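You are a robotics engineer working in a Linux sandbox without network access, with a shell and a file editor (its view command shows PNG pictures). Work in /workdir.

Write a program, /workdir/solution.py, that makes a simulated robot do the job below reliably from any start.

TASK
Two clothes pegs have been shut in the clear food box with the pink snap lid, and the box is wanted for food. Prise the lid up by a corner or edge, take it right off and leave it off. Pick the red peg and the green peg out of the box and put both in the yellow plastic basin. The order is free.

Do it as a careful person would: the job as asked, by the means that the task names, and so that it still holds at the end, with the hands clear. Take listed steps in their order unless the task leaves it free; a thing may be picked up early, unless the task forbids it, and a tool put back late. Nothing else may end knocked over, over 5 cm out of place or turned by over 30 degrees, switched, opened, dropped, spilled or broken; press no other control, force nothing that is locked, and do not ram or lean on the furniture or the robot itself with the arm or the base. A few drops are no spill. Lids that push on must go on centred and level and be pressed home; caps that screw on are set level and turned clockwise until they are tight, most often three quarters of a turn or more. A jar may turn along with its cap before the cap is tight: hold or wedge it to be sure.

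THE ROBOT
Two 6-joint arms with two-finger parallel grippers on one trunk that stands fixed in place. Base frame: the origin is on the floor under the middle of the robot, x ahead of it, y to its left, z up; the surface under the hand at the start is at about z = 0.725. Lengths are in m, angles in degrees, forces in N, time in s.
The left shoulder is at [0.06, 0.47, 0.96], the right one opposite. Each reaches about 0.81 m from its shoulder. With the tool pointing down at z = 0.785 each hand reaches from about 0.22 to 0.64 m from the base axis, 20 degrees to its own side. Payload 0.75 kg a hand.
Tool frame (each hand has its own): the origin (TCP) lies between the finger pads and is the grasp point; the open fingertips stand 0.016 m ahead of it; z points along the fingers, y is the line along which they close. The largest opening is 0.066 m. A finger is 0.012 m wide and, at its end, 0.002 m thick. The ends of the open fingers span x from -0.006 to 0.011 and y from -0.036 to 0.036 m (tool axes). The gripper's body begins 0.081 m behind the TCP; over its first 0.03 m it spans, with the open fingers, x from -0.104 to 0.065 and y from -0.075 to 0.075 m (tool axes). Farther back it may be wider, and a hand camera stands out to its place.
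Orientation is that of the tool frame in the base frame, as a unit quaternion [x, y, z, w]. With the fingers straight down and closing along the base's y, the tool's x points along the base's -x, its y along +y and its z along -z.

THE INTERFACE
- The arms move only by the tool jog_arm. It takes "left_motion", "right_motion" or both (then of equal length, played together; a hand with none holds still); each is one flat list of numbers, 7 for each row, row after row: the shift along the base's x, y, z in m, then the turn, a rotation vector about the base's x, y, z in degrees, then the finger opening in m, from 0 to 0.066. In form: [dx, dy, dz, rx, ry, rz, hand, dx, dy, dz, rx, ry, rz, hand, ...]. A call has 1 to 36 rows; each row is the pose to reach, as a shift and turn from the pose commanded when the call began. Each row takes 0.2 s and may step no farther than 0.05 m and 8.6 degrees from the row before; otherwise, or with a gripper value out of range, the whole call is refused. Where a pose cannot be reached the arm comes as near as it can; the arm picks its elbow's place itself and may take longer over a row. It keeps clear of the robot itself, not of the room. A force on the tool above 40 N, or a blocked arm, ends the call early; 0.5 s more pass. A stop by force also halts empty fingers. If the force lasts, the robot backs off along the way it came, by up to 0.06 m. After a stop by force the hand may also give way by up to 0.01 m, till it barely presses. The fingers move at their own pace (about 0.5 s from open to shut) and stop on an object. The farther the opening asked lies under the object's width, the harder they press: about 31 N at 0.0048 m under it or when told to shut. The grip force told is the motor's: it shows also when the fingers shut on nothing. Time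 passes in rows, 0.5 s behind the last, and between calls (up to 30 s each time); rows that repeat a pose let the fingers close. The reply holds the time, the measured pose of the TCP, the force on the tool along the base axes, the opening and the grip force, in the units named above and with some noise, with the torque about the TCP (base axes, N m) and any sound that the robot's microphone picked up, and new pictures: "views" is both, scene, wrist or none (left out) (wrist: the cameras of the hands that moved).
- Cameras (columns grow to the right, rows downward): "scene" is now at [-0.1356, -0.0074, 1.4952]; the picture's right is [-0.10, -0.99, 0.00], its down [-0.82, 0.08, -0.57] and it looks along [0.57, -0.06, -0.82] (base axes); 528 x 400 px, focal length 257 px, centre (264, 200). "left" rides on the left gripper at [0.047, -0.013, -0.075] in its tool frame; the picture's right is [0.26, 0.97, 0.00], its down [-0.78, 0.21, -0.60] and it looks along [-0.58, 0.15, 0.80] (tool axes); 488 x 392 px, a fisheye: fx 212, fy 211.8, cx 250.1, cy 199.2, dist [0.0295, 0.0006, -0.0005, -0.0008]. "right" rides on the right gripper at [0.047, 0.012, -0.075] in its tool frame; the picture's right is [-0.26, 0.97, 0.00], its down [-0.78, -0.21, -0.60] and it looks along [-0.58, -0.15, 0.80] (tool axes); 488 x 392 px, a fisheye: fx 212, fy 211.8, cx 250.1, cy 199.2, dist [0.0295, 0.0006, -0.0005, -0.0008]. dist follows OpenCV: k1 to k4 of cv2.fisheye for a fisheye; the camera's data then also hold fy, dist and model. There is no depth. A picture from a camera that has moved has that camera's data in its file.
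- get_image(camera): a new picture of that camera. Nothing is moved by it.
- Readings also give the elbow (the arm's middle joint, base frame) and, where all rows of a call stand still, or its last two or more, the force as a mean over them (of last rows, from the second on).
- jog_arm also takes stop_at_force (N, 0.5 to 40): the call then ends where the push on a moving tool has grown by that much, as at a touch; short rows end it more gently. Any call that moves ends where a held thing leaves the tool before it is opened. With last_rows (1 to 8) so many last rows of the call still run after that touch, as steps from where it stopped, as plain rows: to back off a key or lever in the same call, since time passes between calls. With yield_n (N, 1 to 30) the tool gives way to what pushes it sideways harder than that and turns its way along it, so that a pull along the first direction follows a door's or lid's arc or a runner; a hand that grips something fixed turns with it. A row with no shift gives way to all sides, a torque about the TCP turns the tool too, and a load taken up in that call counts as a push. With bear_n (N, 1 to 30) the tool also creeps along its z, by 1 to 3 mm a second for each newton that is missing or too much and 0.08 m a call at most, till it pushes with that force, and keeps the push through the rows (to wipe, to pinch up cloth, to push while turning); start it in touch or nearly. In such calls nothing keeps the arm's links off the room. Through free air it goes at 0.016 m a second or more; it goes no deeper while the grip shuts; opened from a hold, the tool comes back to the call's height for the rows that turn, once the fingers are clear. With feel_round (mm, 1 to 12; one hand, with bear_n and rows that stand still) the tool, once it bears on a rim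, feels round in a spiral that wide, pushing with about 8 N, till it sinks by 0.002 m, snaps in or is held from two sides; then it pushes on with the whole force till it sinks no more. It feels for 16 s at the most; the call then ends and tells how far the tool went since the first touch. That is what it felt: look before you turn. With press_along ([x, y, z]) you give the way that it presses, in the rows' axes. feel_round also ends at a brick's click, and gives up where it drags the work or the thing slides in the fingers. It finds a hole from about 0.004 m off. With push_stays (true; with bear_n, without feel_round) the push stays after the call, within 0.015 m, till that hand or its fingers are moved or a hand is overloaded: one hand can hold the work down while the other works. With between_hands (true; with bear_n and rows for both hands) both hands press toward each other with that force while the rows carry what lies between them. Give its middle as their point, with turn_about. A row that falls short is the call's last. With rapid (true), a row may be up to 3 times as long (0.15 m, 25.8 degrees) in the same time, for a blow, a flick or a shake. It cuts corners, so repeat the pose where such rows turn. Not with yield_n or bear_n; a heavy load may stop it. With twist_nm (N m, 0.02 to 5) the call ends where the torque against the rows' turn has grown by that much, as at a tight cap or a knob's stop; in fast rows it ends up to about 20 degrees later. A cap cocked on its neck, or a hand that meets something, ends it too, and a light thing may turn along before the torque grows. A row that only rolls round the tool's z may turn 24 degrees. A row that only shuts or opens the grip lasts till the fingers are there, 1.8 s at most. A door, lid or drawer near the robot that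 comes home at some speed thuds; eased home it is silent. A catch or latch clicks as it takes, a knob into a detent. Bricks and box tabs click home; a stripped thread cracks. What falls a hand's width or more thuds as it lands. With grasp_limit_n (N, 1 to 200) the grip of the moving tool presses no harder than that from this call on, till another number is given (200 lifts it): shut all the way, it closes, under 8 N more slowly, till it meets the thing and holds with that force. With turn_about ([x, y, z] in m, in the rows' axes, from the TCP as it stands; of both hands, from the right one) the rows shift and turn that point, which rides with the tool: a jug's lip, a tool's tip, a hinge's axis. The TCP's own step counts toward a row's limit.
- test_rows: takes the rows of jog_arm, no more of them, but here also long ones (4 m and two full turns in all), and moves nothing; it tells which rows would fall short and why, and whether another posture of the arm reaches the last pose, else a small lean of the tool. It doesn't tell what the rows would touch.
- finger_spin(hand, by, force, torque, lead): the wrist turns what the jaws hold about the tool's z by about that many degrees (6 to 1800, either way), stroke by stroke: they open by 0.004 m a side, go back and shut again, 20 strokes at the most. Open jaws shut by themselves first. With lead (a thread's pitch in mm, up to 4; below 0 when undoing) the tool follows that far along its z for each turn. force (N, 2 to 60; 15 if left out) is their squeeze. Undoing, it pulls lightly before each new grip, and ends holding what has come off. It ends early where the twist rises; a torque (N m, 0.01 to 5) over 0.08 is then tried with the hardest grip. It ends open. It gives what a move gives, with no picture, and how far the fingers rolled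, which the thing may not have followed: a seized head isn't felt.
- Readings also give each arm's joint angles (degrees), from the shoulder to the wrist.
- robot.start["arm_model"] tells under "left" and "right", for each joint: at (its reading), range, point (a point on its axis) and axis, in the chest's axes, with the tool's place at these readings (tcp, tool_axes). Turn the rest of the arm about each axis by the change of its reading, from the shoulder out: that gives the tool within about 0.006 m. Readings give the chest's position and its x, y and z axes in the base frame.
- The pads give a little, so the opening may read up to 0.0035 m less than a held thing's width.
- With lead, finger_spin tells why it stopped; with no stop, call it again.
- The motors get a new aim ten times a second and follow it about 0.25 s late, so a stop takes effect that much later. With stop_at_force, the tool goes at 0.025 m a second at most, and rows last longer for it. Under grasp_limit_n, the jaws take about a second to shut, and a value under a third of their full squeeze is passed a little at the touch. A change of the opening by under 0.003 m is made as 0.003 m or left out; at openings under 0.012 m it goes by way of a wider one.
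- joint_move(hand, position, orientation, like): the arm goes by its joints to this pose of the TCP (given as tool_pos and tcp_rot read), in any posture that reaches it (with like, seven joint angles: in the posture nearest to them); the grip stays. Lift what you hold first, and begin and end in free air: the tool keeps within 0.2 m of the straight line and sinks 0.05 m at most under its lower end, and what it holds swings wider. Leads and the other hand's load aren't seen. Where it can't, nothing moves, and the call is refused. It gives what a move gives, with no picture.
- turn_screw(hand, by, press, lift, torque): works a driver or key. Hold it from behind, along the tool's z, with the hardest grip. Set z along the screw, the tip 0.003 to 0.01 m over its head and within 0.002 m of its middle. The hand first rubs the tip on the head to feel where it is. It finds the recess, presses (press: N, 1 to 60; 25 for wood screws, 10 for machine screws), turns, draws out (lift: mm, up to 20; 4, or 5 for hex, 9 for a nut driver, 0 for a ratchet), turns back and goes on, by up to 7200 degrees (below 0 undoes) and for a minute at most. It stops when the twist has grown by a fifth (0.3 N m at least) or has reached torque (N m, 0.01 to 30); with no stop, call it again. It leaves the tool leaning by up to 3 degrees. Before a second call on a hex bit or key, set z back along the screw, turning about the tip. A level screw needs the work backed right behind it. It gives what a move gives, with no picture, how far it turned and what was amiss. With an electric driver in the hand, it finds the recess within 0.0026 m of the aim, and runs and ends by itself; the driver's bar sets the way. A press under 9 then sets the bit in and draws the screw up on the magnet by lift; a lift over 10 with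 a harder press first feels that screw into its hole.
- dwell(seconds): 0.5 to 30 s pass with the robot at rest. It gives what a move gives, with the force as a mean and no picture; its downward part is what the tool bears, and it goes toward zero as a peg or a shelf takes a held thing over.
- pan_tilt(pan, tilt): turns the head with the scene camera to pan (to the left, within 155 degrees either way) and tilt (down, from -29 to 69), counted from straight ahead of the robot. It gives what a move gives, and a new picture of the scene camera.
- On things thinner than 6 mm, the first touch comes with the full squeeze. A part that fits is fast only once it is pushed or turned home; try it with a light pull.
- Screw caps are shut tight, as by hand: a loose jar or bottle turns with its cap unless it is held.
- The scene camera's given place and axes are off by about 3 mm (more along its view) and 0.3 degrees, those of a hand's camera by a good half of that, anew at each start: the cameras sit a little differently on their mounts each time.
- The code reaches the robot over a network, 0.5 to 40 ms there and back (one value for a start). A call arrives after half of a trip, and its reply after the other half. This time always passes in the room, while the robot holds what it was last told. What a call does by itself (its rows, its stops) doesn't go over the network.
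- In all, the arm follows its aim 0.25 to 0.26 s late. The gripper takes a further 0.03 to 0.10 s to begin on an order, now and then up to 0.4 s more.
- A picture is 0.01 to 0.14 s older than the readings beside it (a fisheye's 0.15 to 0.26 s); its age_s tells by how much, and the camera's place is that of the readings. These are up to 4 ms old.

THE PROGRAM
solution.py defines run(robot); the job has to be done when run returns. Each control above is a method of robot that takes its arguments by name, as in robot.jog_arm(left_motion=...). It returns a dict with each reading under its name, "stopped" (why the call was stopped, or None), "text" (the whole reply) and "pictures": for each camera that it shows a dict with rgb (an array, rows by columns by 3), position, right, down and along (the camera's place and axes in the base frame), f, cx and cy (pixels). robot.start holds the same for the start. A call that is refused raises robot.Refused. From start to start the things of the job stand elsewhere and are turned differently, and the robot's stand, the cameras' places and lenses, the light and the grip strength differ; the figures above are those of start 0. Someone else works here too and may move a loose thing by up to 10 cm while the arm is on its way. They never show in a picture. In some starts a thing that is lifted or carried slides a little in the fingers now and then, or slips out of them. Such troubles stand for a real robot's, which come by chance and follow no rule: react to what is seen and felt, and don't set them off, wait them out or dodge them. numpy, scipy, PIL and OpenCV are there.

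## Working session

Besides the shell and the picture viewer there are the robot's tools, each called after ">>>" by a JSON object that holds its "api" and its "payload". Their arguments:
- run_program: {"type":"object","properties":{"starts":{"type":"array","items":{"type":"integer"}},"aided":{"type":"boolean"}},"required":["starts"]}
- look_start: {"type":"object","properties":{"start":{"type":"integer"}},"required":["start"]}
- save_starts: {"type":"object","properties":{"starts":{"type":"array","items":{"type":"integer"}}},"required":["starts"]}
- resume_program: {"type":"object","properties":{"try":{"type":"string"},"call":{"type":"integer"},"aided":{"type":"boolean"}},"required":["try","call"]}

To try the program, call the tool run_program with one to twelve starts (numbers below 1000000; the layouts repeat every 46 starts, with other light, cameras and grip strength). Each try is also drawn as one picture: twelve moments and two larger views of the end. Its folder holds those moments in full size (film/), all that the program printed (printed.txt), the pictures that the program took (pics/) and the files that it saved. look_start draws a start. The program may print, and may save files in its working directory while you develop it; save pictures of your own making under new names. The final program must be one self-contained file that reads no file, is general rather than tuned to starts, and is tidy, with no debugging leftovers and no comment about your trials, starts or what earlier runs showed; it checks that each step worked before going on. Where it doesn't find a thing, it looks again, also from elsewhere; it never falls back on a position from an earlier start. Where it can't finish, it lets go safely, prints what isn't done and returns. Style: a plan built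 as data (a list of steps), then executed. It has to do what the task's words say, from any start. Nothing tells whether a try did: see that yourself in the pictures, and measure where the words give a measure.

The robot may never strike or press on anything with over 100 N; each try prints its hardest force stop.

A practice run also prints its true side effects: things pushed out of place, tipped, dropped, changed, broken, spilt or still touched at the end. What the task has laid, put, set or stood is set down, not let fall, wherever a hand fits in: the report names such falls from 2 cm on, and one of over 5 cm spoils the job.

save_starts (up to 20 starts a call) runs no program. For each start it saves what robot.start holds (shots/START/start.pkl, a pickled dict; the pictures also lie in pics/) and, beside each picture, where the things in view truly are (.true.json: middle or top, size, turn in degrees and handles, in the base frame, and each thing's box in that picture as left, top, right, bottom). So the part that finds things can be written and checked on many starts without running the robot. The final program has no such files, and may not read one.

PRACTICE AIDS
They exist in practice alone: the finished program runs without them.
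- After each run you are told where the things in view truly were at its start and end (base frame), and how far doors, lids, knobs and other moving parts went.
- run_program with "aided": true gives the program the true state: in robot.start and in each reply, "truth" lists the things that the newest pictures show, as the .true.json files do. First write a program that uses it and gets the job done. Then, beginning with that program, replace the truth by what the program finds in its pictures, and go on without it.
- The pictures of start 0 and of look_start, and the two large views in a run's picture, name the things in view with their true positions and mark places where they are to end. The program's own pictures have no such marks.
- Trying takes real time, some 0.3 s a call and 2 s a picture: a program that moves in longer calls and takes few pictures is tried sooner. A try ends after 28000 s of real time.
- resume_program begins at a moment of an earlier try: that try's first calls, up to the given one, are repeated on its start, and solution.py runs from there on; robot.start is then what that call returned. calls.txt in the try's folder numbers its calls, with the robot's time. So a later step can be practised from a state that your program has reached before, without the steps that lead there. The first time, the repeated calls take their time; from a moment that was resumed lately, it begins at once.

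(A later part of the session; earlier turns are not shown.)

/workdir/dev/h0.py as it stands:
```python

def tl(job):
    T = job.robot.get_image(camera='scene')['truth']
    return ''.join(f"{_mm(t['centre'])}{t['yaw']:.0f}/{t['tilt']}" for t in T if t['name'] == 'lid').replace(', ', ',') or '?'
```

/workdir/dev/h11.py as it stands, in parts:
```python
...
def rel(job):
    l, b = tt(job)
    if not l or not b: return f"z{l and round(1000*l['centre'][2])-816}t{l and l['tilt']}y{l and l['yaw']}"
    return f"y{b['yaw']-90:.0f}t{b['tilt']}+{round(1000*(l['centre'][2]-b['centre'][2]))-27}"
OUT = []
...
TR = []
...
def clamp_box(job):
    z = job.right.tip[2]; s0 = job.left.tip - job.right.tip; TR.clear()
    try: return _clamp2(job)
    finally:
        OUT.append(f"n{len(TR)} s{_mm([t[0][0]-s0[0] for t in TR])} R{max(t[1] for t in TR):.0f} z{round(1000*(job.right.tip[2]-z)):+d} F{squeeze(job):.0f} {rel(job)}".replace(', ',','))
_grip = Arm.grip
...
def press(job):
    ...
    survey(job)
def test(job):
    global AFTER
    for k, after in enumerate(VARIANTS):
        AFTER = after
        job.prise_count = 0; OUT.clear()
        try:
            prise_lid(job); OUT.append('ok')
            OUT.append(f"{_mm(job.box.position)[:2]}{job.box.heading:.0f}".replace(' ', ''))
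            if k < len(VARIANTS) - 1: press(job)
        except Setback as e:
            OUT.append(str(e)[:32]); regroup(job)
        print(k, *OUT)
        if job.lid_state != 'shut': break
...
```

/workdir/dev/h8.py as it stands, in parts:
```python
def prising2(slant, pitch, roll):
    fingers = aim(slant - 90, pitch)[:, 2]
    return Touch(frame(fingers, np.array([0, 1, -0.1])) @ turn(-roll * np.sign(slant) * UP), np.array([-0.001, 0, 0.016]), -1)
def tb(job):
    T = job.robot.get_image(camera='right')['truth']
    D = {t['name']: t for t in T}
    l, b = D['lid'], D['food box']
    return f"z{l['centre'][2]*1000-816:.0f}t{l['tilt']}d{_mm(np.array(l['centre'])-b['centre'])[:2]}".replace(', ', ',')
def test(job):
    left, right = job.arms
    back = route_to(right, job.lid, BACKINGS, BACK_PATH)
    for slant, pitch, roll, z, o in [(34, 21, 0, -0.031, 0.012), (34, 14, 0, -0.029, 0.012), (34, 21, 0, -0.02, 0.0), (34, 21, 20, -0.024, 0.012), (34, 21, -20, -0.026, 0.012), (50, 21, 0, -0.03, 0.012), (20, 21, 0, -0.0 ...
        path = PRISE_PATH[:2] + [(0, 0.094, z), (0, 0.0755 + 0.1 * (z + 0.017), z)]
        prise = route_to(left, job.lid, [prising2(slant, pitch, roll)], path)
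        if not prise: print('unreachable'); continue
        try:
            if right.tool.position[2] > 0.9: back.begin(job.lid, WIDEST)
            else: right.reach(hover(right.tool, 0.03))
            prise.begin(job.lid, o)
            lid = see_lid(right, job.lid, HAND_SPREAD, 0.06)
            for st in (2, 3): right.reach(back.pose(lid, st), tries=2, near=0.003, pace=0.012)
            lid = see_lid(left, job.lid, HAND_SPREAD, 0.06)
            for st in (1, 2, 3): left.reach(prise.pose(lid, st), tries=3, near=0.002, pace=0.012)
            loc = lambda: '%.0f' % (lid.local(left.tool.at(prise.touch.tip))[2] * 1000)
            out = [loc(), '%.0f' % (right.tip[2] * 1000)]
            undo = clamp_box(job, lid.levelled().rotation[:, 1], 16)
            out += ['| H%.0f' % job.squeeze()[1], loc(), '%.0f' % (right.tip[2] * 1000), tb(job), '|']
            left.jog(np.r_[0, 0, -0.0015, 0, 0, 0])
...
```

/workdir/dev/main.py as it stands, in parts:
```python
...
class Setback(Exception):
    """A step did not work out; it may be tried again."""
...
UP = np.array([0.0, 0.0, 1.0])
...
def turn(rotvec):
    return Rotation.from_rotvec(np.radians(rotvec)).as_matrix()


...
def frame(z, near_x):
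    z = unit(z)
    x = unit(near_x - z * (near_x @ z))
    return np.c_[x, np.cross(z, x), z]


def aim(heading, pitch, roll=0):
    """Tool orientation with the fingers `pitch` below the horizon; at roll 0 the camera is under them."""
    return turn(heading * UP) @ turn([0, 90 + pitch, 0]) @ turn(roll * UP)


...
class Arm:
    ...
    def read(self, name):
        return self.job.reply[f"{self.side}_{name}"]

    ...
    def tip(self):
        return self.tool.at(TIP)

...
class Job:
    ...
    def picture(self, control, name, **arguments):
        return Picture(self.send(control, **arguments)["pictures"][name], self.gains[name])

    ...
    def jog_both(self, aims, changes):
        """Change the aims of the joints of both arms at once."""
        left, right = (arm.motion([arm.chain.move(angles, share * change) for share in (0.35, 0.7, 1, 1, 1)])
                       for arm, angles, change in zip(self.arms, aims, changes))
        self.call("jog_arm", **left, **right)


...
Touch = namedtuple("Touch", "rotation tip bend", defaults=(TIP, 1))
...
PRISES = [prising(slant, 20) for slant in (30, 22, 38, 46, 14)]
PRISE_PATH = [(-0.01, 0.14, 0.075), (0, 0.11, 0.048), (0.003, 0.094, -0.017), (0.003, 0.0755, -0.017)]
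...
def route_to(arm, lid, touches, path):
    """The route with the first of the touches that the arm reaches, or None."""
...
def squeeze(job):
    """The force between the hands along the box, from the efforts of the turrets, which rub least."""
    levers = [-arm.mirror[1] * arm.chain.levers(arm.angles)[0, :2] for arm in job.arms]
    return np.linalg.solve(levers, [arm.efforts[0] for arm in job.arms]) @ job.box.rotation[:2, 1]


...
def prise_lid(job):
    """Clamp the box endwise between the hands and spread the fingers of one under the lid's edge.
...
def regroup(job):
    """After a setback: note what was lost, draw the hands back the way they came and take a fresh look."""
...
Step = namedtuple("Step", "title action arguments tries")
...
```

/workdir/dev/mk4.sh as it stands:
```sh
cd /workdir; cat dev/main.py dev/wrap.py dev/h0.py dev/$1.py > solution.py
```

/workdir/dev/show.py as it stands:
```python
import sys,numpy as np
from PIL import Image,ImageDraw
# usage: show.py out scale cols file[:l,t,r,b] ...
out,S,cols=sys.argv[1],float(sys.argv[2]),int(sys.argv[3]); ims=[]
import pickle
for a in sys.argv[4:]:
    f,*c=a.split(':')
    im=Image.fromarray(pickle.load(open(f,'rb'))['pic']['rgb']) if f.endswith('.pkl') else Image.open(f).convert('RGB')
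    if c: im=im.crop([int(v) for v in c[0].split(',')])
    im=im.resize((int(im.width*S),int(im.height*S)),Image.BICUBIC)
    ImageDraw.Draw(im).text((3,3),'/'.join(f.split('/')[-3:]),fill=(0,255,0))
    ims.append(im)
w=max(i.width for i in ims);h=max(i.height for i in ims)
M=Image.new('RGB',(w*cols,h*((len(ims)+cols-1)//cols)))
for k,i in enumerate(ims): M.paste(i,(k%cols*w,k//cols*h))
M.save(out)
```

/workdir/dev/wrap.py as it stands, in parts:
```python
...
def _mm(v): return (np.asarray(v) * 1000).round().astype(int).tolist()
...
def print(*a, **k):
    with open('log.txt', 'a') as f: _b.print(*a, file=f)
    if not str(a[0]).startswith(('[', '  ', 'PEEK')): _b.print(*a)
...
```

>>> {"api": "run_program", "payload": {"starts": [264,266,238,247,274], "aided": true}}

```text
start 264: the program ran to its end; ended at 205 s after 150 calls; force stops 0; side effects: food box was pushed out of place; picture: runs/072_start264/film.png
truly, at the start (base frame, m): food box middle [0.4, 0.331, 0.789], turned 90.0 degrees; plastic basin middle [0.36, 0.072, 0.751], turned -71.0 degrees; lid middle [0.4, 0.331, 0.816], turned 90.0 degrees; round chopping board middle [0.42, 0.331, 0.742], turned 90.0 degrees; clothes peg middle [0.601, 0.525, 0.73], turned 90.0 degrees; clothes peg jaw middle [0.601, 0.536, 0.73], turned to -0.0 degrees (shut 0.0, open 26.0)
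truly, at the end (base frame, m): food box middle [0.374, 0.24, 0.789], turned 113.0 degrees; clothes peg middle [0.37, 0.232, 0.769], turned 113.0 degrees; plastic basin middle [0.36, 0.072, 0.751], turned -71.0 degrees; clothes peg middle [0.381, 0.259, 0.769], turned 112.0 degrees; tea cup middle [0.508, -0.595, 0.781], turned 90.0 degrees; tea cup middle [0.502, -0.519, 0.781], turned 90.0 degrees; tea cup middle [0.573, -0.598, 0.781], turned 90.0 degrees; garlic clove middle [0.486, -0.72, 0.732], turned 111.0 degrees; round chopping board middle [0.42, 0.331, 0.742], turned 90.0 degrees; garlic clove middle [0.527, -0.722, 0.732], turned 161.0 degrees; teapot lid middle [0.668, -0.566, 0.888], turned -120.0 degrees; stone pestle middle [0.584, -0.749, 0.8], turned 90.0 degrees; garlic clove middle [0.525, -0.755, 0.732], turned -174.0 degrees; lid middle [0.374, 0.24, 0.816], turned 113.0 degrees; clothes peg jaw middle [0.377, 0.269, 0.769], turned to -0.0 degrees (shut 0.0, open 26.0); teapot middle [0.67, -0.563, 0.818], turned -120.0 degrees
truly, parts that move: clothes peg jaw turns from 0 (shut) to 26 (open) degrees: -0 at the start, -0 to -0 on the way, -0 at the end; clothes peg jaw turns from 0 (shut) to 26 (open) degrees: -0 at the start, -0 to -0 on the way, -0 at the end; clothes peg jaw turns from 0 (shut) to 26 (open) degrees: -0 at the start, -0 to -0 on the way, -0 at the end; clothes peg jaw turns from 0 (shut) to 26 (open) degrees: -0 at the start, -0 to -0 on the way, -0 at the end; clothes peg jaw turns from 0 (shut) to 26 (open) degrees: -0 at the start, -0 to -0 on the way, -0 at the end; clothes peg jaw turns from 0 (shut) to 26 (open) degrees: -0 at the start, -0 to -0 on the way, -0 at the end; clothes peg jaw turns from 0 (shut) to 26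 (open) degrees: -0 at the start, -0 to -0 on the way, -0 at the end; clothes peg jaw turns from 0 (shut) to 26 (open) degrees: -0 at the start, -0 to -0 on the way, -0 at the end
0 n5 s[0,1,1,2,2] R21 z+1 F25 y-1t4+1 22x 31x 44x 50x 8x the lid did not pop
1 n6 s[4,5,5,7,6,5] R16 z-2 F27 y8t6+0 21x 32x 44x 51x 8x the lid did not pop
2 n6 s[4,3,2,2,2,-2] R26 z-1 F25 y15t7+0 22x 32x 45x 51x 9x the lid did not pop
Done: the lid is off and both pegs are in the basin.

start 266: the program ran to its end; ended at 205 s after 153 calls; force stops 0; side effects: food box was pushed out of place; picture: runs/072_start266/film.png
truly, at the start (base frame, m): food box middle [0.4, 0.336, 0.789], turned 90.0 degrees; plastic basin middle [0.483, -0.014, 0.751], turned -139.0 degrees; lid middle [0.4, 0.336, 0.816], turned 90.0 degrees; round chopping board middle [0.42, 0.336, 0.742], turned 90.0 degrees; clothes peg middle [0.601, 0.53, 0.73], turned 90.0 degrees; clothes peg jaw middle [0.601, 0.541, 0.73], turned to -0.0 degrees (shut 0.0, open 26.0)
truly, at the end (base frame, m): food box middle [0.368, 0.264, 0.789], turned 103.0 degrees; clothes peg middle [0.359, 0.256, 0.769], turned 103.0 degrees; plastic basin middle [0.483, -0.014, 0.751], turned -139.0 degrees; clothes peg middle [0.378, 0.281, 0.769], turned 97.0 degrees; tea cup middle [0.501, -0.519, 0.781], turned 90.0 degrees; tea cup middle [0.508, -0.595, 0.781], turned 90.0 degrees; tea cup middle [0.572, -0.598, 0.781], turned 90.0 degrees; garlic clove middle [0.485, -0.72, 0.732], turned 111.0 degrees; lid middle [0.368, 0.264, 0.816], turned 103.0 degrees; round chopping board middle [0.42, 0.336, 0.742], turned 90.0 degrees; garlic clove middle [0.484, -0.754, 0.732], turned 136.0 degrees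; clothes peg jaw middle [0.377, 0.291, 0.769], turned to -0.0 degrees (shut 0.0, open 26.0); garlic clove middle [0.526, -0.722, 0.732], turned 161.0 degrees; teapot lid middle [0.668, -0.566, 0.888], turned -120.0 degrees; stone pestle middle [0.584, -0.749, 0.8], turned 90.0 degrees; clothes peg jaw middle [0.356, 0.266, 0.769], turned to -0.0 degrees (shut 0.0, open 26.0)
truly, parts that move: clothes peg jaw turns from 0 (shut) to 26 (open) degrees: -0 at the start, -0 to -0 on the way, -0 at the end; clothes peg jaw turns from 0 (shut) to 26 (open) degrees: -0 at the start, -0 to -0 on the way, -0 at the end; clothes peg jaw turns from 0 (shut) to 26 (open) degrees: -0 at the start, -0 to -0 on the way, -0 at the end; clothes peg jaw turns from 0 (shut) to 26 (open) degrees: -0 at the start, -0 to -0 on the way, -0 at the end; clothes peg jaw turns from 0 (shut) to 26 (open) degrees: -0 at the start, -0 to -0 on the way, -0 at the end; clothes peg jaw turns from 0 (shut) to 26 (open) degrees: -0 at the start, -0 to -0 on the way, -0 at the end; clothes peg jaw turns from 0 (shut) to 26 (open) degrees: -0 at the start, -0 to -0 on the way, -0 at the end; clothes peg jaw turns from 0 (shut) to 26 (open) degrees: -0 at the start, -0 to -0 on the way, -0 at the end
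0 n7 s[0,3,2,2,2,2,2] R30 z+4 F26 y2t9+0 22x 32x 44x 51x 7x the lid did not pop
1 n5 s[0,0,1,2,2] R21 z+4 F25 y-5t6+1 21x 32x 44x 52x 7x the lid did not pop
2 n5 s[1,5,8,10,8] R28 z-5 F26 y4t14+0 21x 32x 43x 51x 7x the lid did not pop
Done: the lid is off and both pegs are in the basin.

start 238: the program ran to its end; ended at 210 s after 160 calls; force stops 0; side effects: food box was pushed out of place; picture: runs/072_start238/film.png
truly, at the start (base frame, m): food box middle [0.4, 0.294, 0.789], turned 90.0 degrees; plastic basin middle [0.409, 0.039, 0.751], turned -100.0 degrees; lid middle [0.4, 0.294, 0.816], turned 90.0 degrees; round chopping board middle [0.42, 0.294, 0.742], turned 90.0 degrees; clothes peg middle [0.601, 0.488, 0.73], turned 90.0 degrees; clothes peg jaw middle [0.601, 0.499, 0.73], turned to -0.0 degrees (shut 0.0, open 26.0)
truly, at the end (base frame, m): food box middle [0.432, 0.224, 0.789], turned 108.0 degrees; clothes peg middle [0.426, 0.217, 0.769], turned 109.0 degrees; plastic basin middle [0.409, 0.039, 0.751], turned -100.0 degrees; clothes peg middle [0.441, 0.247, 0.769], turned 111.0 degrees; tea cup middle [0.501, -0.569, 0.781], turned 90.0 degrees; tea cup middle [0.508, -0.645, 0.781], turned 90.0 degrees; tea cup middle [0.572, -0.648, 0.781], turned 90.0 degrees; teapot lid middle [0.668, -0.616, 0.888], turned -120.0 degrees; round chopping board middle [0.42, 0.294, 0.742], turned 90.0 degrees; tea tray middle [0.615, -0.5, 0.742], turned 87.0 degrees; teapot middle [0.669, -0.613, 0.818], turned -120.0 degrees; lid middle [0.432, 0.224, 0.816], turned 108.0 degrees; clothes peg jaw middle [0.437, 0.257, 0.769], turned to -0.0 degrees (shut 0.0, open 26.0); stone pestle middle [0.584, -0.799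, 0.8], turned 90.0 degrees; clothes peg jaw middle [0.422, 0.227, 0.769], turned to -0.0 degrees (shut 0.0, open 26.0)
truly, parts that move: clothes peg jaw turns from 0 (shut) to 26 (open) degrees: -0 at the start, -0 to -0 on the way, -0 at the end; clothes peg jaw turns from 0 (shut) to 26 (open) degrees: -0 at the start, -0 to -0 on the way, -0 at the end; clothes peg jaw turns from 0 (shut) to 26 (open) degrees: -0 at the start, -0 to -0 on the way, -0 at the end; clothes peg jaw turns from 0 (shut) to 26 (open) degrees: -0 at the start, -0 to -0 on the way, -0 at the end; clothes peg jaw turns from 0 (shut) to 26 (open) degrees: -0 at the start, -0 to -0 on the way, -0 at the end; clothes peg jaw turns from 0 (shut) to 26 (open) degrees: -0 at the start, -0 to -0 on the way, -0 at the end; clothes peg jaw turns from 0 (shut) to 26 (open) degrees: -0 at the start, -0 to -0 on the way, -0 at the end; clothes peg jaw turns from 0 (shut) to 26 (open) degrees: -0 at the start, -0 to -0 on the way, -0 at the end
0 n6 s[-1,7,6,6,3,1] R17 z+1 F26 y0t2+1 22x 32x 44x 51x 8x the lid did not pop
1 n4 s[2,4,19,1] R18 z+0 F-2 y12t0+0 the box does not stay between th
2 n7 s[0,2,2,2,2,0,-6] R29 z+2 F23 y16t5+1 22x 32x 44x 51x 8x the lid did not pop
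Done: the lid is off and both pegs are in the basin.

start 247: the program ran to its end; ended at 188 s after 139 calls; force stops 0; side effects: none; picture: runs/072_start247/film.png
truly, at the start (base frame, m): food box middle [0.539, 0.15, 0.789], turned 90.0 degrees; plastic basin middle [0.482, -0.103, 0.751], turned -72.0 degrees; lid middle [0.539, 0.15, 0.816], turned 90.0 degrees; round chopping board middle [0.559, 0.15, 0.742], turned 90.0 degrees; clothes peg middle [0.74, 0.344, 0.73], turned 90.0 degrees; clothes peg jaw middle [0.74, 0.355, 0.73], turned to -0.0 degrees (shut 0.0, open 26.0)
truly, at the end (base frame, m): food box middle [0.519, 0.116, 0.789], turned 120.0 degrees; clothes peg middle [0.515, 0.107, 0.769], turned 119.0 degrees; plastic basin middle [0.482, -0.103, 0.751], turned -72.0 degrees; clothes peg middle [0.526, 0.136, 0.769], turned 119.0 degrees; tea cup middle [0.551, -0.519, 0.781], turned 90.0 degrees; tea cup middle [0.558, -0.595, 0.781], turned 90.0 degrees; garlic clove middle [0.535, -0.72, 0.732], turned 111.0 degrees; tea cup middle [0.622, -0.598, 0.781], turned 90.0 degrees; garlic clove middle [0.534, -0.754, 0.732], turned 136.0 degrees; garlic clove middle [0.576, -0.722, 0.732], turned 161.0 degrees; garlic clove middle [0.575, -0.756, 0.732], turned -174.0 degrees; teapot lid middle [0.718, -0.566, 0.888], turned -120.0 degrees; stone pestle middle [0.634, -0.749, 0.8], turned 90.0 degrees; tea tray middle [0.665, -0.45, 0.742], turned 87.0 degrees; teapot middle [0.719, -0.563, 0.818], turned -120.0 degrees
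truly, parts that move: clothes peg jaw turns from 0 (shut) to 26 (open) degrees: -0 at the start, -0 to -0 on the way, -0 at the end; clothes peg jaw turns from 0 (shut) to 26 (open) degrees: -0 at the start, -0 to -0 on the way, -0 at the end; clothes peg jaw turns from 0 (shut) to 26 (open) degrees: -0 at the start, -0 to -0 on the way, -0 at the end; clothes peg jaw turns from 0 (shut) to 26 (open) degrees: -0 at the start, -0 to -0 on the way, -0 at the end; clothes peg jaw turns from 0 (shut) to 26 (open) degrees: -0 at the start, -0 to -0 on the way, -0 at the end; clothes peg jaw turns from 0 (shut) to 26 (open) degrees: -0 at the start, -0 to -0 on the way, -0 at the end; clothes peg jaw turns from 0 (shut) to 26 (open) degrees: -0 at the start, -0 to -0 on the way, -0 at the end; clothes peg jaw turns from 0 (shut) to 26 (open) degrees: -0 at the start, -0 to -0 on the way, -0 at the end
0 n6 s[-1,0,-1,-1,-3,-3] R24 z-1 F26 y5t9+1 22x 32x 44x 52x 7x the lid did not pop
1 n6 s[-1,0,0,0,-1,-2] R21 z+0 F25 y15t1+1 22x 32x 45x 52x 8x the lid did not pop
2 n7 s[-1,-1,0,-1,-4,-8,-12] R24 z+0 F22 y24t5+0 22x 32x 44x 50x 7x the lid did not pop
Done: the lid is off and both pegs are in the basin.

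start 274: the program ran to its end; ended at 185 s after 137 calls; force stops 0; side effects: none; picture: runs/072_start274/film.png
truly, at the start (base frame, m): food box middle [0.382, 0.05, 0.789], turned 90.0 degrees; plastic basin middle [0.523, -0.214, 0.751], turned 13.0 degrees; lid middle [0.382, 0.05, 0.816], turned 90.0 degrees; round chopping board middle [0.402, 0.05, 0.742], turned 90.0 degrees; clothes peg middle [0.583, 0.244, 0.73], turned 90.0 degrees; clothes peg jaw middle [0.583, 0.255, 0.73], turned to -0.0 degrees (shut 0.0, open 26.0)
truly, at the end (base frame, m): food box middle [0.361, 0.036, 0.789], turned 120.0 degrees; clothes peg middle [0.358, 0.027, 0.769], turned 120.0 degrees; plastic basin middle [0.523, -0.214, 0.751], turned 13.0 degrees; clothes peg middle [0.368, 0.055, 0.769], turned 119.0 degrees; tea cup middle [0.552, -0.619, 0.781], turned 90.0 degrees; tea cup middle [0.558, -0.695, 0.781], turned 90.0 degrees; tea cup middle [0.623, -0.698, 0.781], turned 90.0 degrees; teapot lid middle [0.718, -0.666, 0.888], turned -120.0 degrees; tea tray middle [0.665, -0.55, 0.742], turned 87.0 degrees
truly, parts that move: clothes peg jaw turns from 0 (shut) to 26 (open) degrees: -0 at the start, -0 to -0 on the way, -0 at the end; clothes peg jaw turns from 0 (shut) to 26 (open) degrees: -0 at the start, -0 to -0 on the way, -0 at the end; clothes peg jaw turns from 0 (shut) to 26 (open) degrees: -0 at the start, -0 to -0 on the way, -0 at the end; clothes peg jaw turns from 0 (shut) to 26 (open) degrees: -0 at the start, -0 to -0 on the way, -0 at the end; clothes peg jaw turns from 0 (shut) to 26 (open) degrees: -0 at the start, -0 to -0 on the way, -0 at the end; clothes peg jaw turns from 0 (shut) to 26 (open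) degrees: -0 at the start, -0 to -0 on the way, -0 at the end; clothes peg jaw turns from 0 (shut) to 26 (open) degrees: -0 at the start, -0 to -0 on the way, -0 at the end; clothes peg jaw turns from 0 (shut) to 26 (open) degrees: -0 at the start, -0 to -0 on the way, -0 at the end
0 n6 s[1,1,2,1,0,1] R24 z-3 F25 y4t10+1 22x 32x 44x 50x 7x the lid did not pop
1 n7 s[-1,2,2,2,1,-1,-3] R22 z-2 F26 y12t10+0 21x 32x 44x 52x 8x the lid did not pop
2 n7 s[0,2,1,-1,-2,-2,-3] R23 z-3 F23 y22t11+0 21x 32x 45x 51x 7x the lid did not pop
Done: the lid is off and both pegs are in the basin.
```

```bash
cd /workdir && grep -v "swing<\|travel<" runs/072_start274/log.txt | cut -c1-150 | sed -e 's/| basin[^|]*//; s/| peg[^|]*//g' | sed -n '14,40p'; cat > dev/h15.py <<'E'
def tt(job):
    D = {}
    for cam in ('scene', 'right'):
        D.update({t['name']: t for t in job.robot.get_image(camera=cam)['truth']})
    b = D.get('food box')
    return b and f"{_mm(b['centre'])} y{b['yaw']:.0f} t{b['tilt']} {_mm(b['foot_top_z'])}"
_clamp2 = clamp_box
def clamp_box(job):
    print('before', tt(job)); job.picture('get_image', 'left', camera='left')
    r = _clamp2(job)
    print('clamped', tt(job))
    for c in ('left', 'right'): job.picture('get_image', c, camera=c)
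    return r
PLAN = [Step("find", survey, (), 1), Step("test", prise_lid, (), 1)]
E
sh dev/mk4.sh h15
```

```text
  PIC #4 left box [382, 52, 789] 90 0 | lid [382, 52, 816] 90 0 
   FIND #4 lid ([375, 52, 801], [0.6, 5.3, -0.5], 'moved', [-7, -1, -17]) 0.0
[24.7] prise_lid<test l [17, -33, -40] -> [383, 162, 847] F [-9, 5, 5] 0.0076 q   
[25.6] prise_lid<test l [0, 3, 9] -> [383, 163, 847] F [8, -5, -14] 0.0076 q   
[26.6] look<see_lid l [0, 0, 0] -> [383, 163, 847] F [5, -5, -12] 0.0076 q   
  PIC #5 left box [382, 52, 789] 90 0 | lid [382, 52, 816] 90 0 | pe
   FIND #5 lid ([378, 53, 802], [0.9, 5.4, -0.5], 'moved', [3, 1, 1]) 0.0
[28.6] prise_lid<test l [-3, -13, -76] -> [379, 152, 782] F [-5, 5, 10] 0.0076 q   
[29.5] prise_lid<test l [3, -2, 2] -> [381, 150, 782] F [-5, 5, 10] 0.0076 q   
[30.6] prise_lid<test l [0, -19, 0] -> [381, 132, 784] F [-7, 7, 7] 0.0076 q   
[32.2] jog_both<_jb2 l [-1, -3, 4] -> [379, 129, 783] F [-6, 4, 2] 0.0076 q   
[32.2] jog_both<_jb2 r [-2, 3, 5] -> [376, -2, 810] F [0, -3, 1] 0.0659 q   
[33.8] jog_both<_jb2 l [-4, -6, 3] -> [378, 128, 782] F [-4, 6, 3] 0.0076 q   
[33.8] jog_both<_jb2 r [-5, 5, 4] -> [376, -1, 811] F [0, -6, 0] 0.0659 q   
[35.3] jog_both<_jb2 l [-5, -8, 4] -> [377, 127, 782] F [-3, 15, -2] 0.0076 q   
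[35.3] jog_both<_jb2 r [-7, 7, 5] -> [374, -1, 809] F [0, -14, 0] 0.0659 q   
[36.9] jog_both<_jb2 l [-5, -7, 3] -> [378, 126, 783] F [-3, 23, 1] 0.0073 q   
[36.9] jog_both<_jb2 r [-6, 6, 5] -> [375, -1, 809] F [-1, -24, 0] 0.0659 q   
[38.4] jog_both<_jb2 l [-2, -4, 3] -> [377, 126, 782] F [-5, 29, -1] 0.0073 q   
[38.4] jog_both<_jb2 r [0, 0, 0] -> [375, -2, 809] F [0, -24, 1] 0.0662 q   
[40.0] jog_both<_jb2 l [-1, -2, 1] -> [378, 125, 783] F [-3, 28, -1] 0.007 q   
[40.0] jog_both<_jb2 r [0, 0, 0] -> [376, -2, 809] F [1, -24, 2] 0.0662 q   
  CLAMP 25 [[-3.0, 28.0, -1.0], [1.0, -24.0, 2.0]]
[41.6] grip<_g l [0, 0, 0] -> [378, 125, 783] F [-3, 28, 2] 0.0219 q   
[42.9] grip<_g l [0, 0, 0] -> [378, 124, 783] F [-3, 30, -1] 0.0316 q   
[44.6] grip<_g l [0, 0, 0] -> [376, 123, 783] F [-6, 26, -2] 0.0437 q   
[46.2] grip<_g l [0, 0, 0] -> [376, 123, 783] F [-4, 27, -2] 0.0505 q   
```

>>> {"api": "run_program", "payload": {"starts": [274], "aided": true}}

```text
start 274: the program ran to its end; ended at 70 s after 58 calls; force stops 0; side effects: none; picture: runs/073_start274/film.png
truly, at the start (base frame, m): food box middle [0.382, 0.05, 0.789], turned 90.0 degrees; plastic basin middle [0.523, -0.214, 0.751], turned 13.0 degrees; lid middle [0.382, 0.05, 0.816], turned 90.0 degrees; round chopping board middle [0.402, 0.05, 0.742], turned 90.0 degrees; clothes peg middle [0.583, 0.244, 0.73], turned 90.0 degrees; clothes peg jaw middle [0.583, 0.255, 0.73], turned to -0.0 degrees (shut 0.0, open 26.0)
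truly, at the end (base frame, m): food box middle [0.389, 0.048, 0.789], turned 82.0 degrees; plastic basin middle [0.523, -0.214, 0.751], turned 13.0 degrees; tea cup middle [0.552, -0.619, 0.781], turned 90.0 degrees; tea cup middle [0.558, -0.695, 0.781], turned 90.0 degrees; tea cup middle [0.623, -0.698, 0.781], turned 90.0 degrees; teapot lid middle [0.718, -0.666, 0.888], turned -120.0 degrees; tea tray middle [0.665, -0.55, 0.742], turned 87.0 degrees
truly, parts that move: clothes peg jaw turns from 0 (shut) to 26 (open) degrees: -0 at the start, -0 to -0 on the way, -0 at the end; clothes peg jaw turns from 0 (shut) to 26 (open) degrees: -0 at the start, -0 to -0 on the way, -0 at the end; clothes peg jaw turns from 0 (shut) to 26 (open) degrees: -0 at the start, -0 to -0 on the way, -0 at the end; clothes peg jaw turns from 0 (shut) to 26 (open) degrees: -0 at the start, -0 to -0 on the way, -0 at the end; clothes peg jaw turns from 0 (shut) to 26 (open) degrees: -0 at the start, -0 to -0 on the way, -0 at the end; clothes peg jaw turns from 0 (shut) to 26 (open) degrees: -0 at the start, -0 to -0 on the way, -0 at the end; clothes peg jaw turns from 0 (shut) to 26 (open) degrees: -0 at the start, -0 to -0 on the way, -0 at the end; clothes peg jaw turns from 0 (shut) to 26 (open) degrees: -0 at the start, -0 to -0 on the way, -0 at the end
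before [382, 53, 789] y90 t0 [760, 817]
clamped [381, 47, 807] y91 t16 [757, 857]
test: the lid did not pop
Not done: test
```

```bash
cd /workdir && python3 dev/show.py /tmp/a.png 1.3 2 runs/073_start274/p0{5,6,7,8}.pkl
```

```text
(no output)
```

View /tmp/a.png

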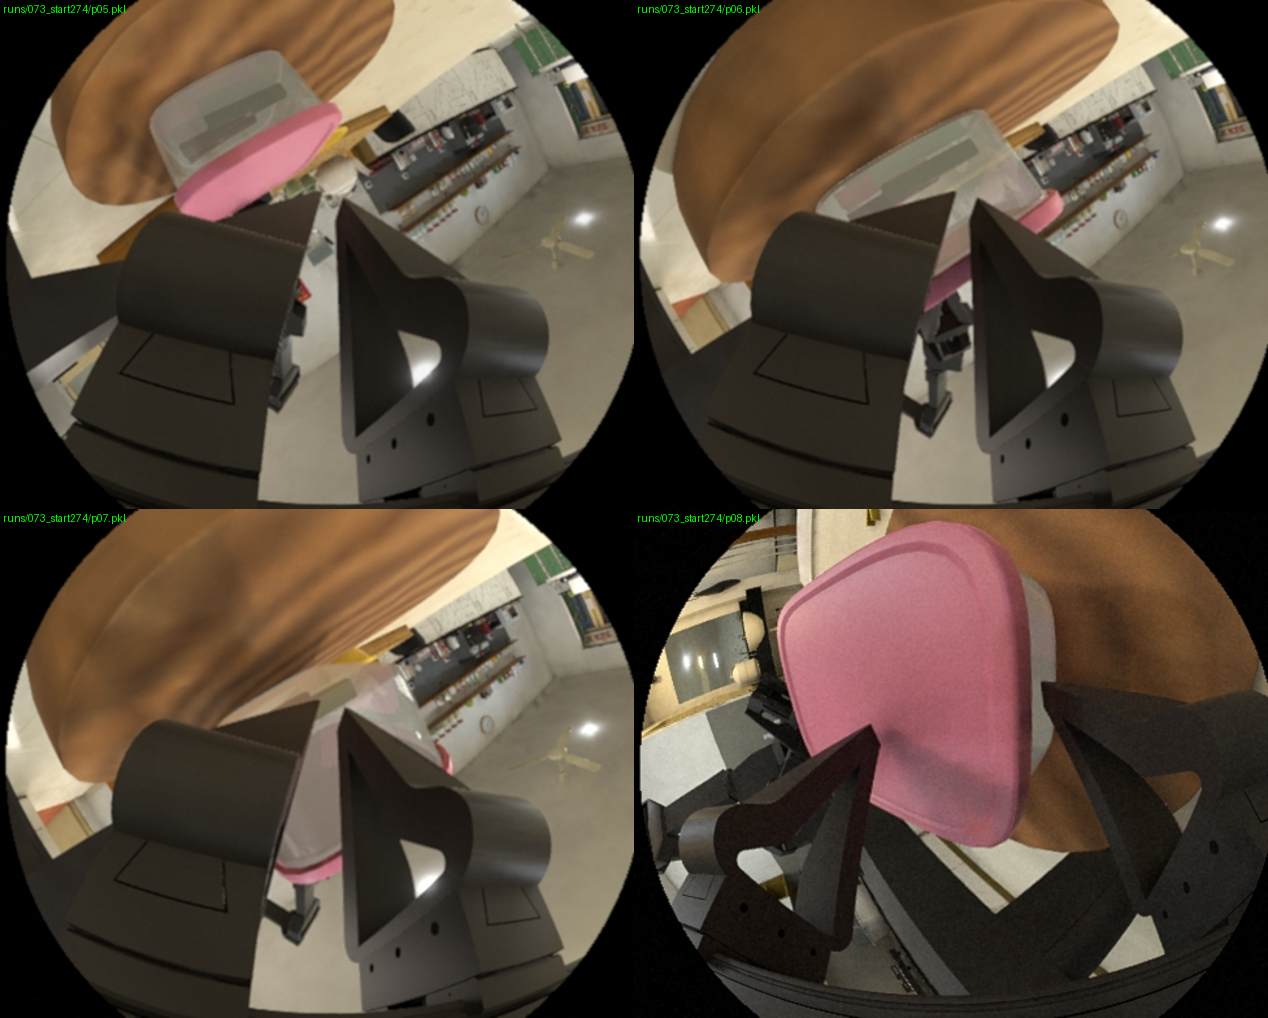

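```bash
cd /workdir && python3 - <<'E'
s=open('dev/h11.py').read()
a=s.index("def test(job):")
s=s[:a]+'''
def prising2(slant, pitch, roll):
    fingers = aim(slant - 90, pitch)[:, 2]
    return Touch(frame(fingers, np.array([0, 1, -0.1])) @ turn(roll * UP), np.array([-0.001, 0, 0.016]), -1)
_clamp3 = clamp_box
def clamp_box(job):
    r = _clamp3(job)
    l, b = tt(job)
    if (l or b) and (l or b)['tilt'] > 3:
        job.jog_both(*r); raise Setback('tilts')
    return r
def test(job):
    for k, (slant, pitch, roll, z) in enumerate(VARIANTS):
        PRISES[:] = [prising2(slant, pitch, roll)]
        PRISE_PATH[2:] = [(0.003, 0.094, z / 1000), (0.003, 0.0755, z / 1000)]
        job.prise_count = 0; OUT.clear()
        try:
            if not route_to(job.left, job.lid, PRISES, PRISE_PATH): print(VARIANTS[k], 'no route'); continue
            prise_lid(job); OUT.append('ok')
            if k < len(VARIANTS) - 1: press(job)
        except Setback as e:
            OUT.append(str(e)[:22]); regroup(job)
        print(VARIANTS[k], *OUT)
        if job.lid_state != 'shut': break
VARIANTS = [(30, 20, -3, -21), (30, 20, -10, -17), (30, 20, 4, -17), (42, 18, -3, -17), (34, 17, -3, -17), (50, 21, -3, -17), (26, 14, -3, -17), (34, 14, -3, -17)]
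PLAN = [Step("find", survey, (), 1), Step("test", test, (), 1)]
'''
s=s.replace('''OUT.append(f"n{len(TR)} s{_mm([t[0][0]-s0[0] for t in TR])} R{max(t[1] for t in TR):.0f} z{round(1000*(job.right.tip[2]-z)):+d} F{squeeze(job):.0f} {rel(job)}".replace(', ',','))''','''OUT.append(f"F{squeeze(job):.0f} {rel(job)}")''')
open('dev/h16.py','w').write(s)
E
sh dev/mk4.sh h16
```

```text
(no output)
```

>>> {"api": "run_program", "payload": {"starts": [274,231], "aided": true}}

```text
start 274: the program ran to its end; ended at 473 s after 377 calls; force stops 0; side effects: none; picture: runs/074_start274/film.png
truly, at the start (base frame, m): food box middle [0.382, 0.05, 0.789], turned 90.0 degrees; plastic basin middle [0.523, -0.214, 0.751], turned 13.0 degrees; lid middle [0.382, 0.05, 0.816], turned 90.0 degrees; round chopping board middle [0.402, 0.05, 0.742], turned 90.0 degrees; clothes peg middle [0.583, 0.244, 0.73], turned 90.0 degrees; clothes peg jaw middle [0.583, 0.255, 0.73], turned to -0.0 degrees (shut 0.0, open 26.0)
truly, at the end (base frame, m): food box middle [0.381, 0.054, 0.789], turned 118.0 degrees; clothes peg middle [0.373, 0.042, 0.769], turned 117.0 degrees; plastic basin middle [0.523, -0.214, 0.751], turned 13.0 degrees; clothes peg middle [0.361, 0.073, 0.769], turned 112.0 degrees; tea cup middle [0.552, -0.619, 0.781], turned 90.0 degrees; tea cup middle [0.558, -0.695, 0.781], turned 90.0 degrees; tea cup middle [0.623, -0.698, 0.781], turned 90.0 degrees; teapot lid middle [0.718, -0.666, 0.888], turned -120.0 degrees; tea tray middle [0.665, -0.55, 0.742], turned 87.0 degrees
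truly, parts that move: clothes peg jaw turns from 0 (shut) to 26 (open) degrees: -0 at the start, -0 to -0 on the way, -0 at the end; clothes peg jaw turns from 0 (shut) to 26 (open) degrees: -0 at the start, -0 to -0 on the way, -0 at the end; clothes peg jaw turns from 0 (shut) to 26 (open) degrees: -0 at the start, -0 to -0 on the way, -0 at the end; clothes peg jaw turns from 0 (shut) to 26 (open) degrees: -0 at the start, -0 to -0 on the way, -0 at the end; clothes peg jaw turns from 0 (shut) to 26 (open) degrees: -0 at the start, -0 to -0 on the way, -0 at the end; clothes peg jaw turns from 0 (shut) to 26 (open) degrees: -0 at the start, -0 to -0 on the way, -0 at the end; clothes peg jaw turns from 0 (shut) to 26 (open) degrees: -0 at the start, -0 to -0 on the way, -0 at the end; clothes peg jaw turns from 0 (shut) to 26 (open) degrees: -0 at the start, -0 to -0 on the way, -0 at the end
(30, 20, -3, -21) F27 y3t8+0 tilts
(30, 20, -10, -17) F25 y5t9+0 tilts
(30, 20, 4, -17) F25 y6t8+1 tilts
(42, 18, -3, -17) F23 y8t9+0 tilts
(34, 17, -3, -17) F26 y9t1+1 19:y10t0+2 27:y11t0+4 8:y10t0+1 ok
(50, 21, -3, -17) F25 y13t3+1 22x 31x 44x 50x 7x the lid did not pop
(26, 14, -3, -17) F25 y20t2+0 21:y22t0+3 29:y23t0+4 9:y24t0+1 ok
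(34, 14, -3, -17) F25 y27t2+0 21:y29t1+4 27:y29t1+4 8:y28t0+4 ok
Done: the lid is off and both pegs are in the basin.

start 231: the program ran to its end; ended at 428 s after 335 calls; force stops 1, the hardest at 40 N; side effects: food box was pushed out of place; picture: runs/074_start231/film.png
truly, at the start (base frame, m): food box middle [0.408, 0.1, 0.789], turned 90.0 degrees; plastic basin middle [0.443, -0.183, 0.751], turned 169.0 degrees; lid middle [0.408, 0.1, 0.816], turned 90.0 degrees; round chopping board middle [0.428, 0.1, 0.742], turned 90.0 degrees; clothes peg middle [0.609, 0.294, 0.73], turned 90.0 degrees; clothes peg jaw middle [0.609, 0.305, 0.73], turned to -0.0 degrees (shut 0.0, open 26.0)
truly, at the end (base frame, m): food box middle [0.384, 0.093, 0.789], turned 122.0 degrees; plastic basin middle [0.443, -0.183, 0.751], turned 169.0 degrees; tea cup middle [0.451, -0.569, 0.781], turned 90.0 degrees; tea cup middle [0.458, -0.645, 0.781], turned 90.0 degrees; tea cup middle [0.522, -0.648, 0.781], turned 90.0 degrees; teapot lid middle [0.618, -0.616, 0.888], turned -120.0 degrees; garlic clove middle [0.435, -0.77, 0.732], turned 111.0 degrees; tea tray middle [0.565, -0.5, 0.742], turned 87.0 degrees; teapot middle [0.619, -0.613, 0.818], turned -120.0 degrees; garlic clove middle [0.434, -0.804, 0.732], turned 136.0 degrees; stone pestle middle [0.534, -0.799, 0.8], turned 90.0 degrees
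truly, parts that move: clothes peg jaw turns from 0 (shut) to 26 (open) degrees: -0 at the start, -0 to -0 on the way, -0 at the end; clothes peg jaw turns from 0 (shut) to 26 (open) degrees: -0 at the start, -0 to -0 on the way, -0 at the end; clothes peg jaw turns from 0 (shut) to 26 (open) degrees: -0 at the start, -0 to -0 on the way, -0 at the end; clothes peg jaw turns from 0 (shut) to 26 (open) degrees: -0 at the start, -0 to -0 on the way, -0 at the end; clothes peg jaw turns from 0 (shut) to 26 (open) degrees: -0 at the start, -0 to -0 on the way, -0 at the end; clothes peg jaw turns from 0 (shut) to 26 (open) degrees: -0 at the start, -0 to -0 on the way, -0 at the end; clothes peg jaw turns from 0 (shut) to 26 (open) degrees: -0 at the start, -0 to -0 on the way, -0 at the end; clothes peg jaw turns from 0 (shut) to 26 (open) degrees: -0 at the start, -0 to -0 on the way, -0 at the end
(30, 20, -3, -21) F25 y3t8+1 tilts
(30, 20, -10, -17) F27 y6t9+1 tilts
(30, 20, 4, -17) F25 y9t7+1 tilts
(42, 18, -3, -17) F25 y15t6+1 tilts
(34, 17, -3, -17) F23 y22t1+0 22:y23t1+1 27:y24t1+2 7:y22t0+1 ok
(50, 21, -3, -17) F26 y24t1+0 22x 31x 44x 50x 8x the lid did not pop
(26, 14, -3, -17) F25 y29t0+0 22:y30t0+2 29:y31t0+3 8:y32t0+1 ok
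Done: the lid is off and both pegs are in the basin.
```

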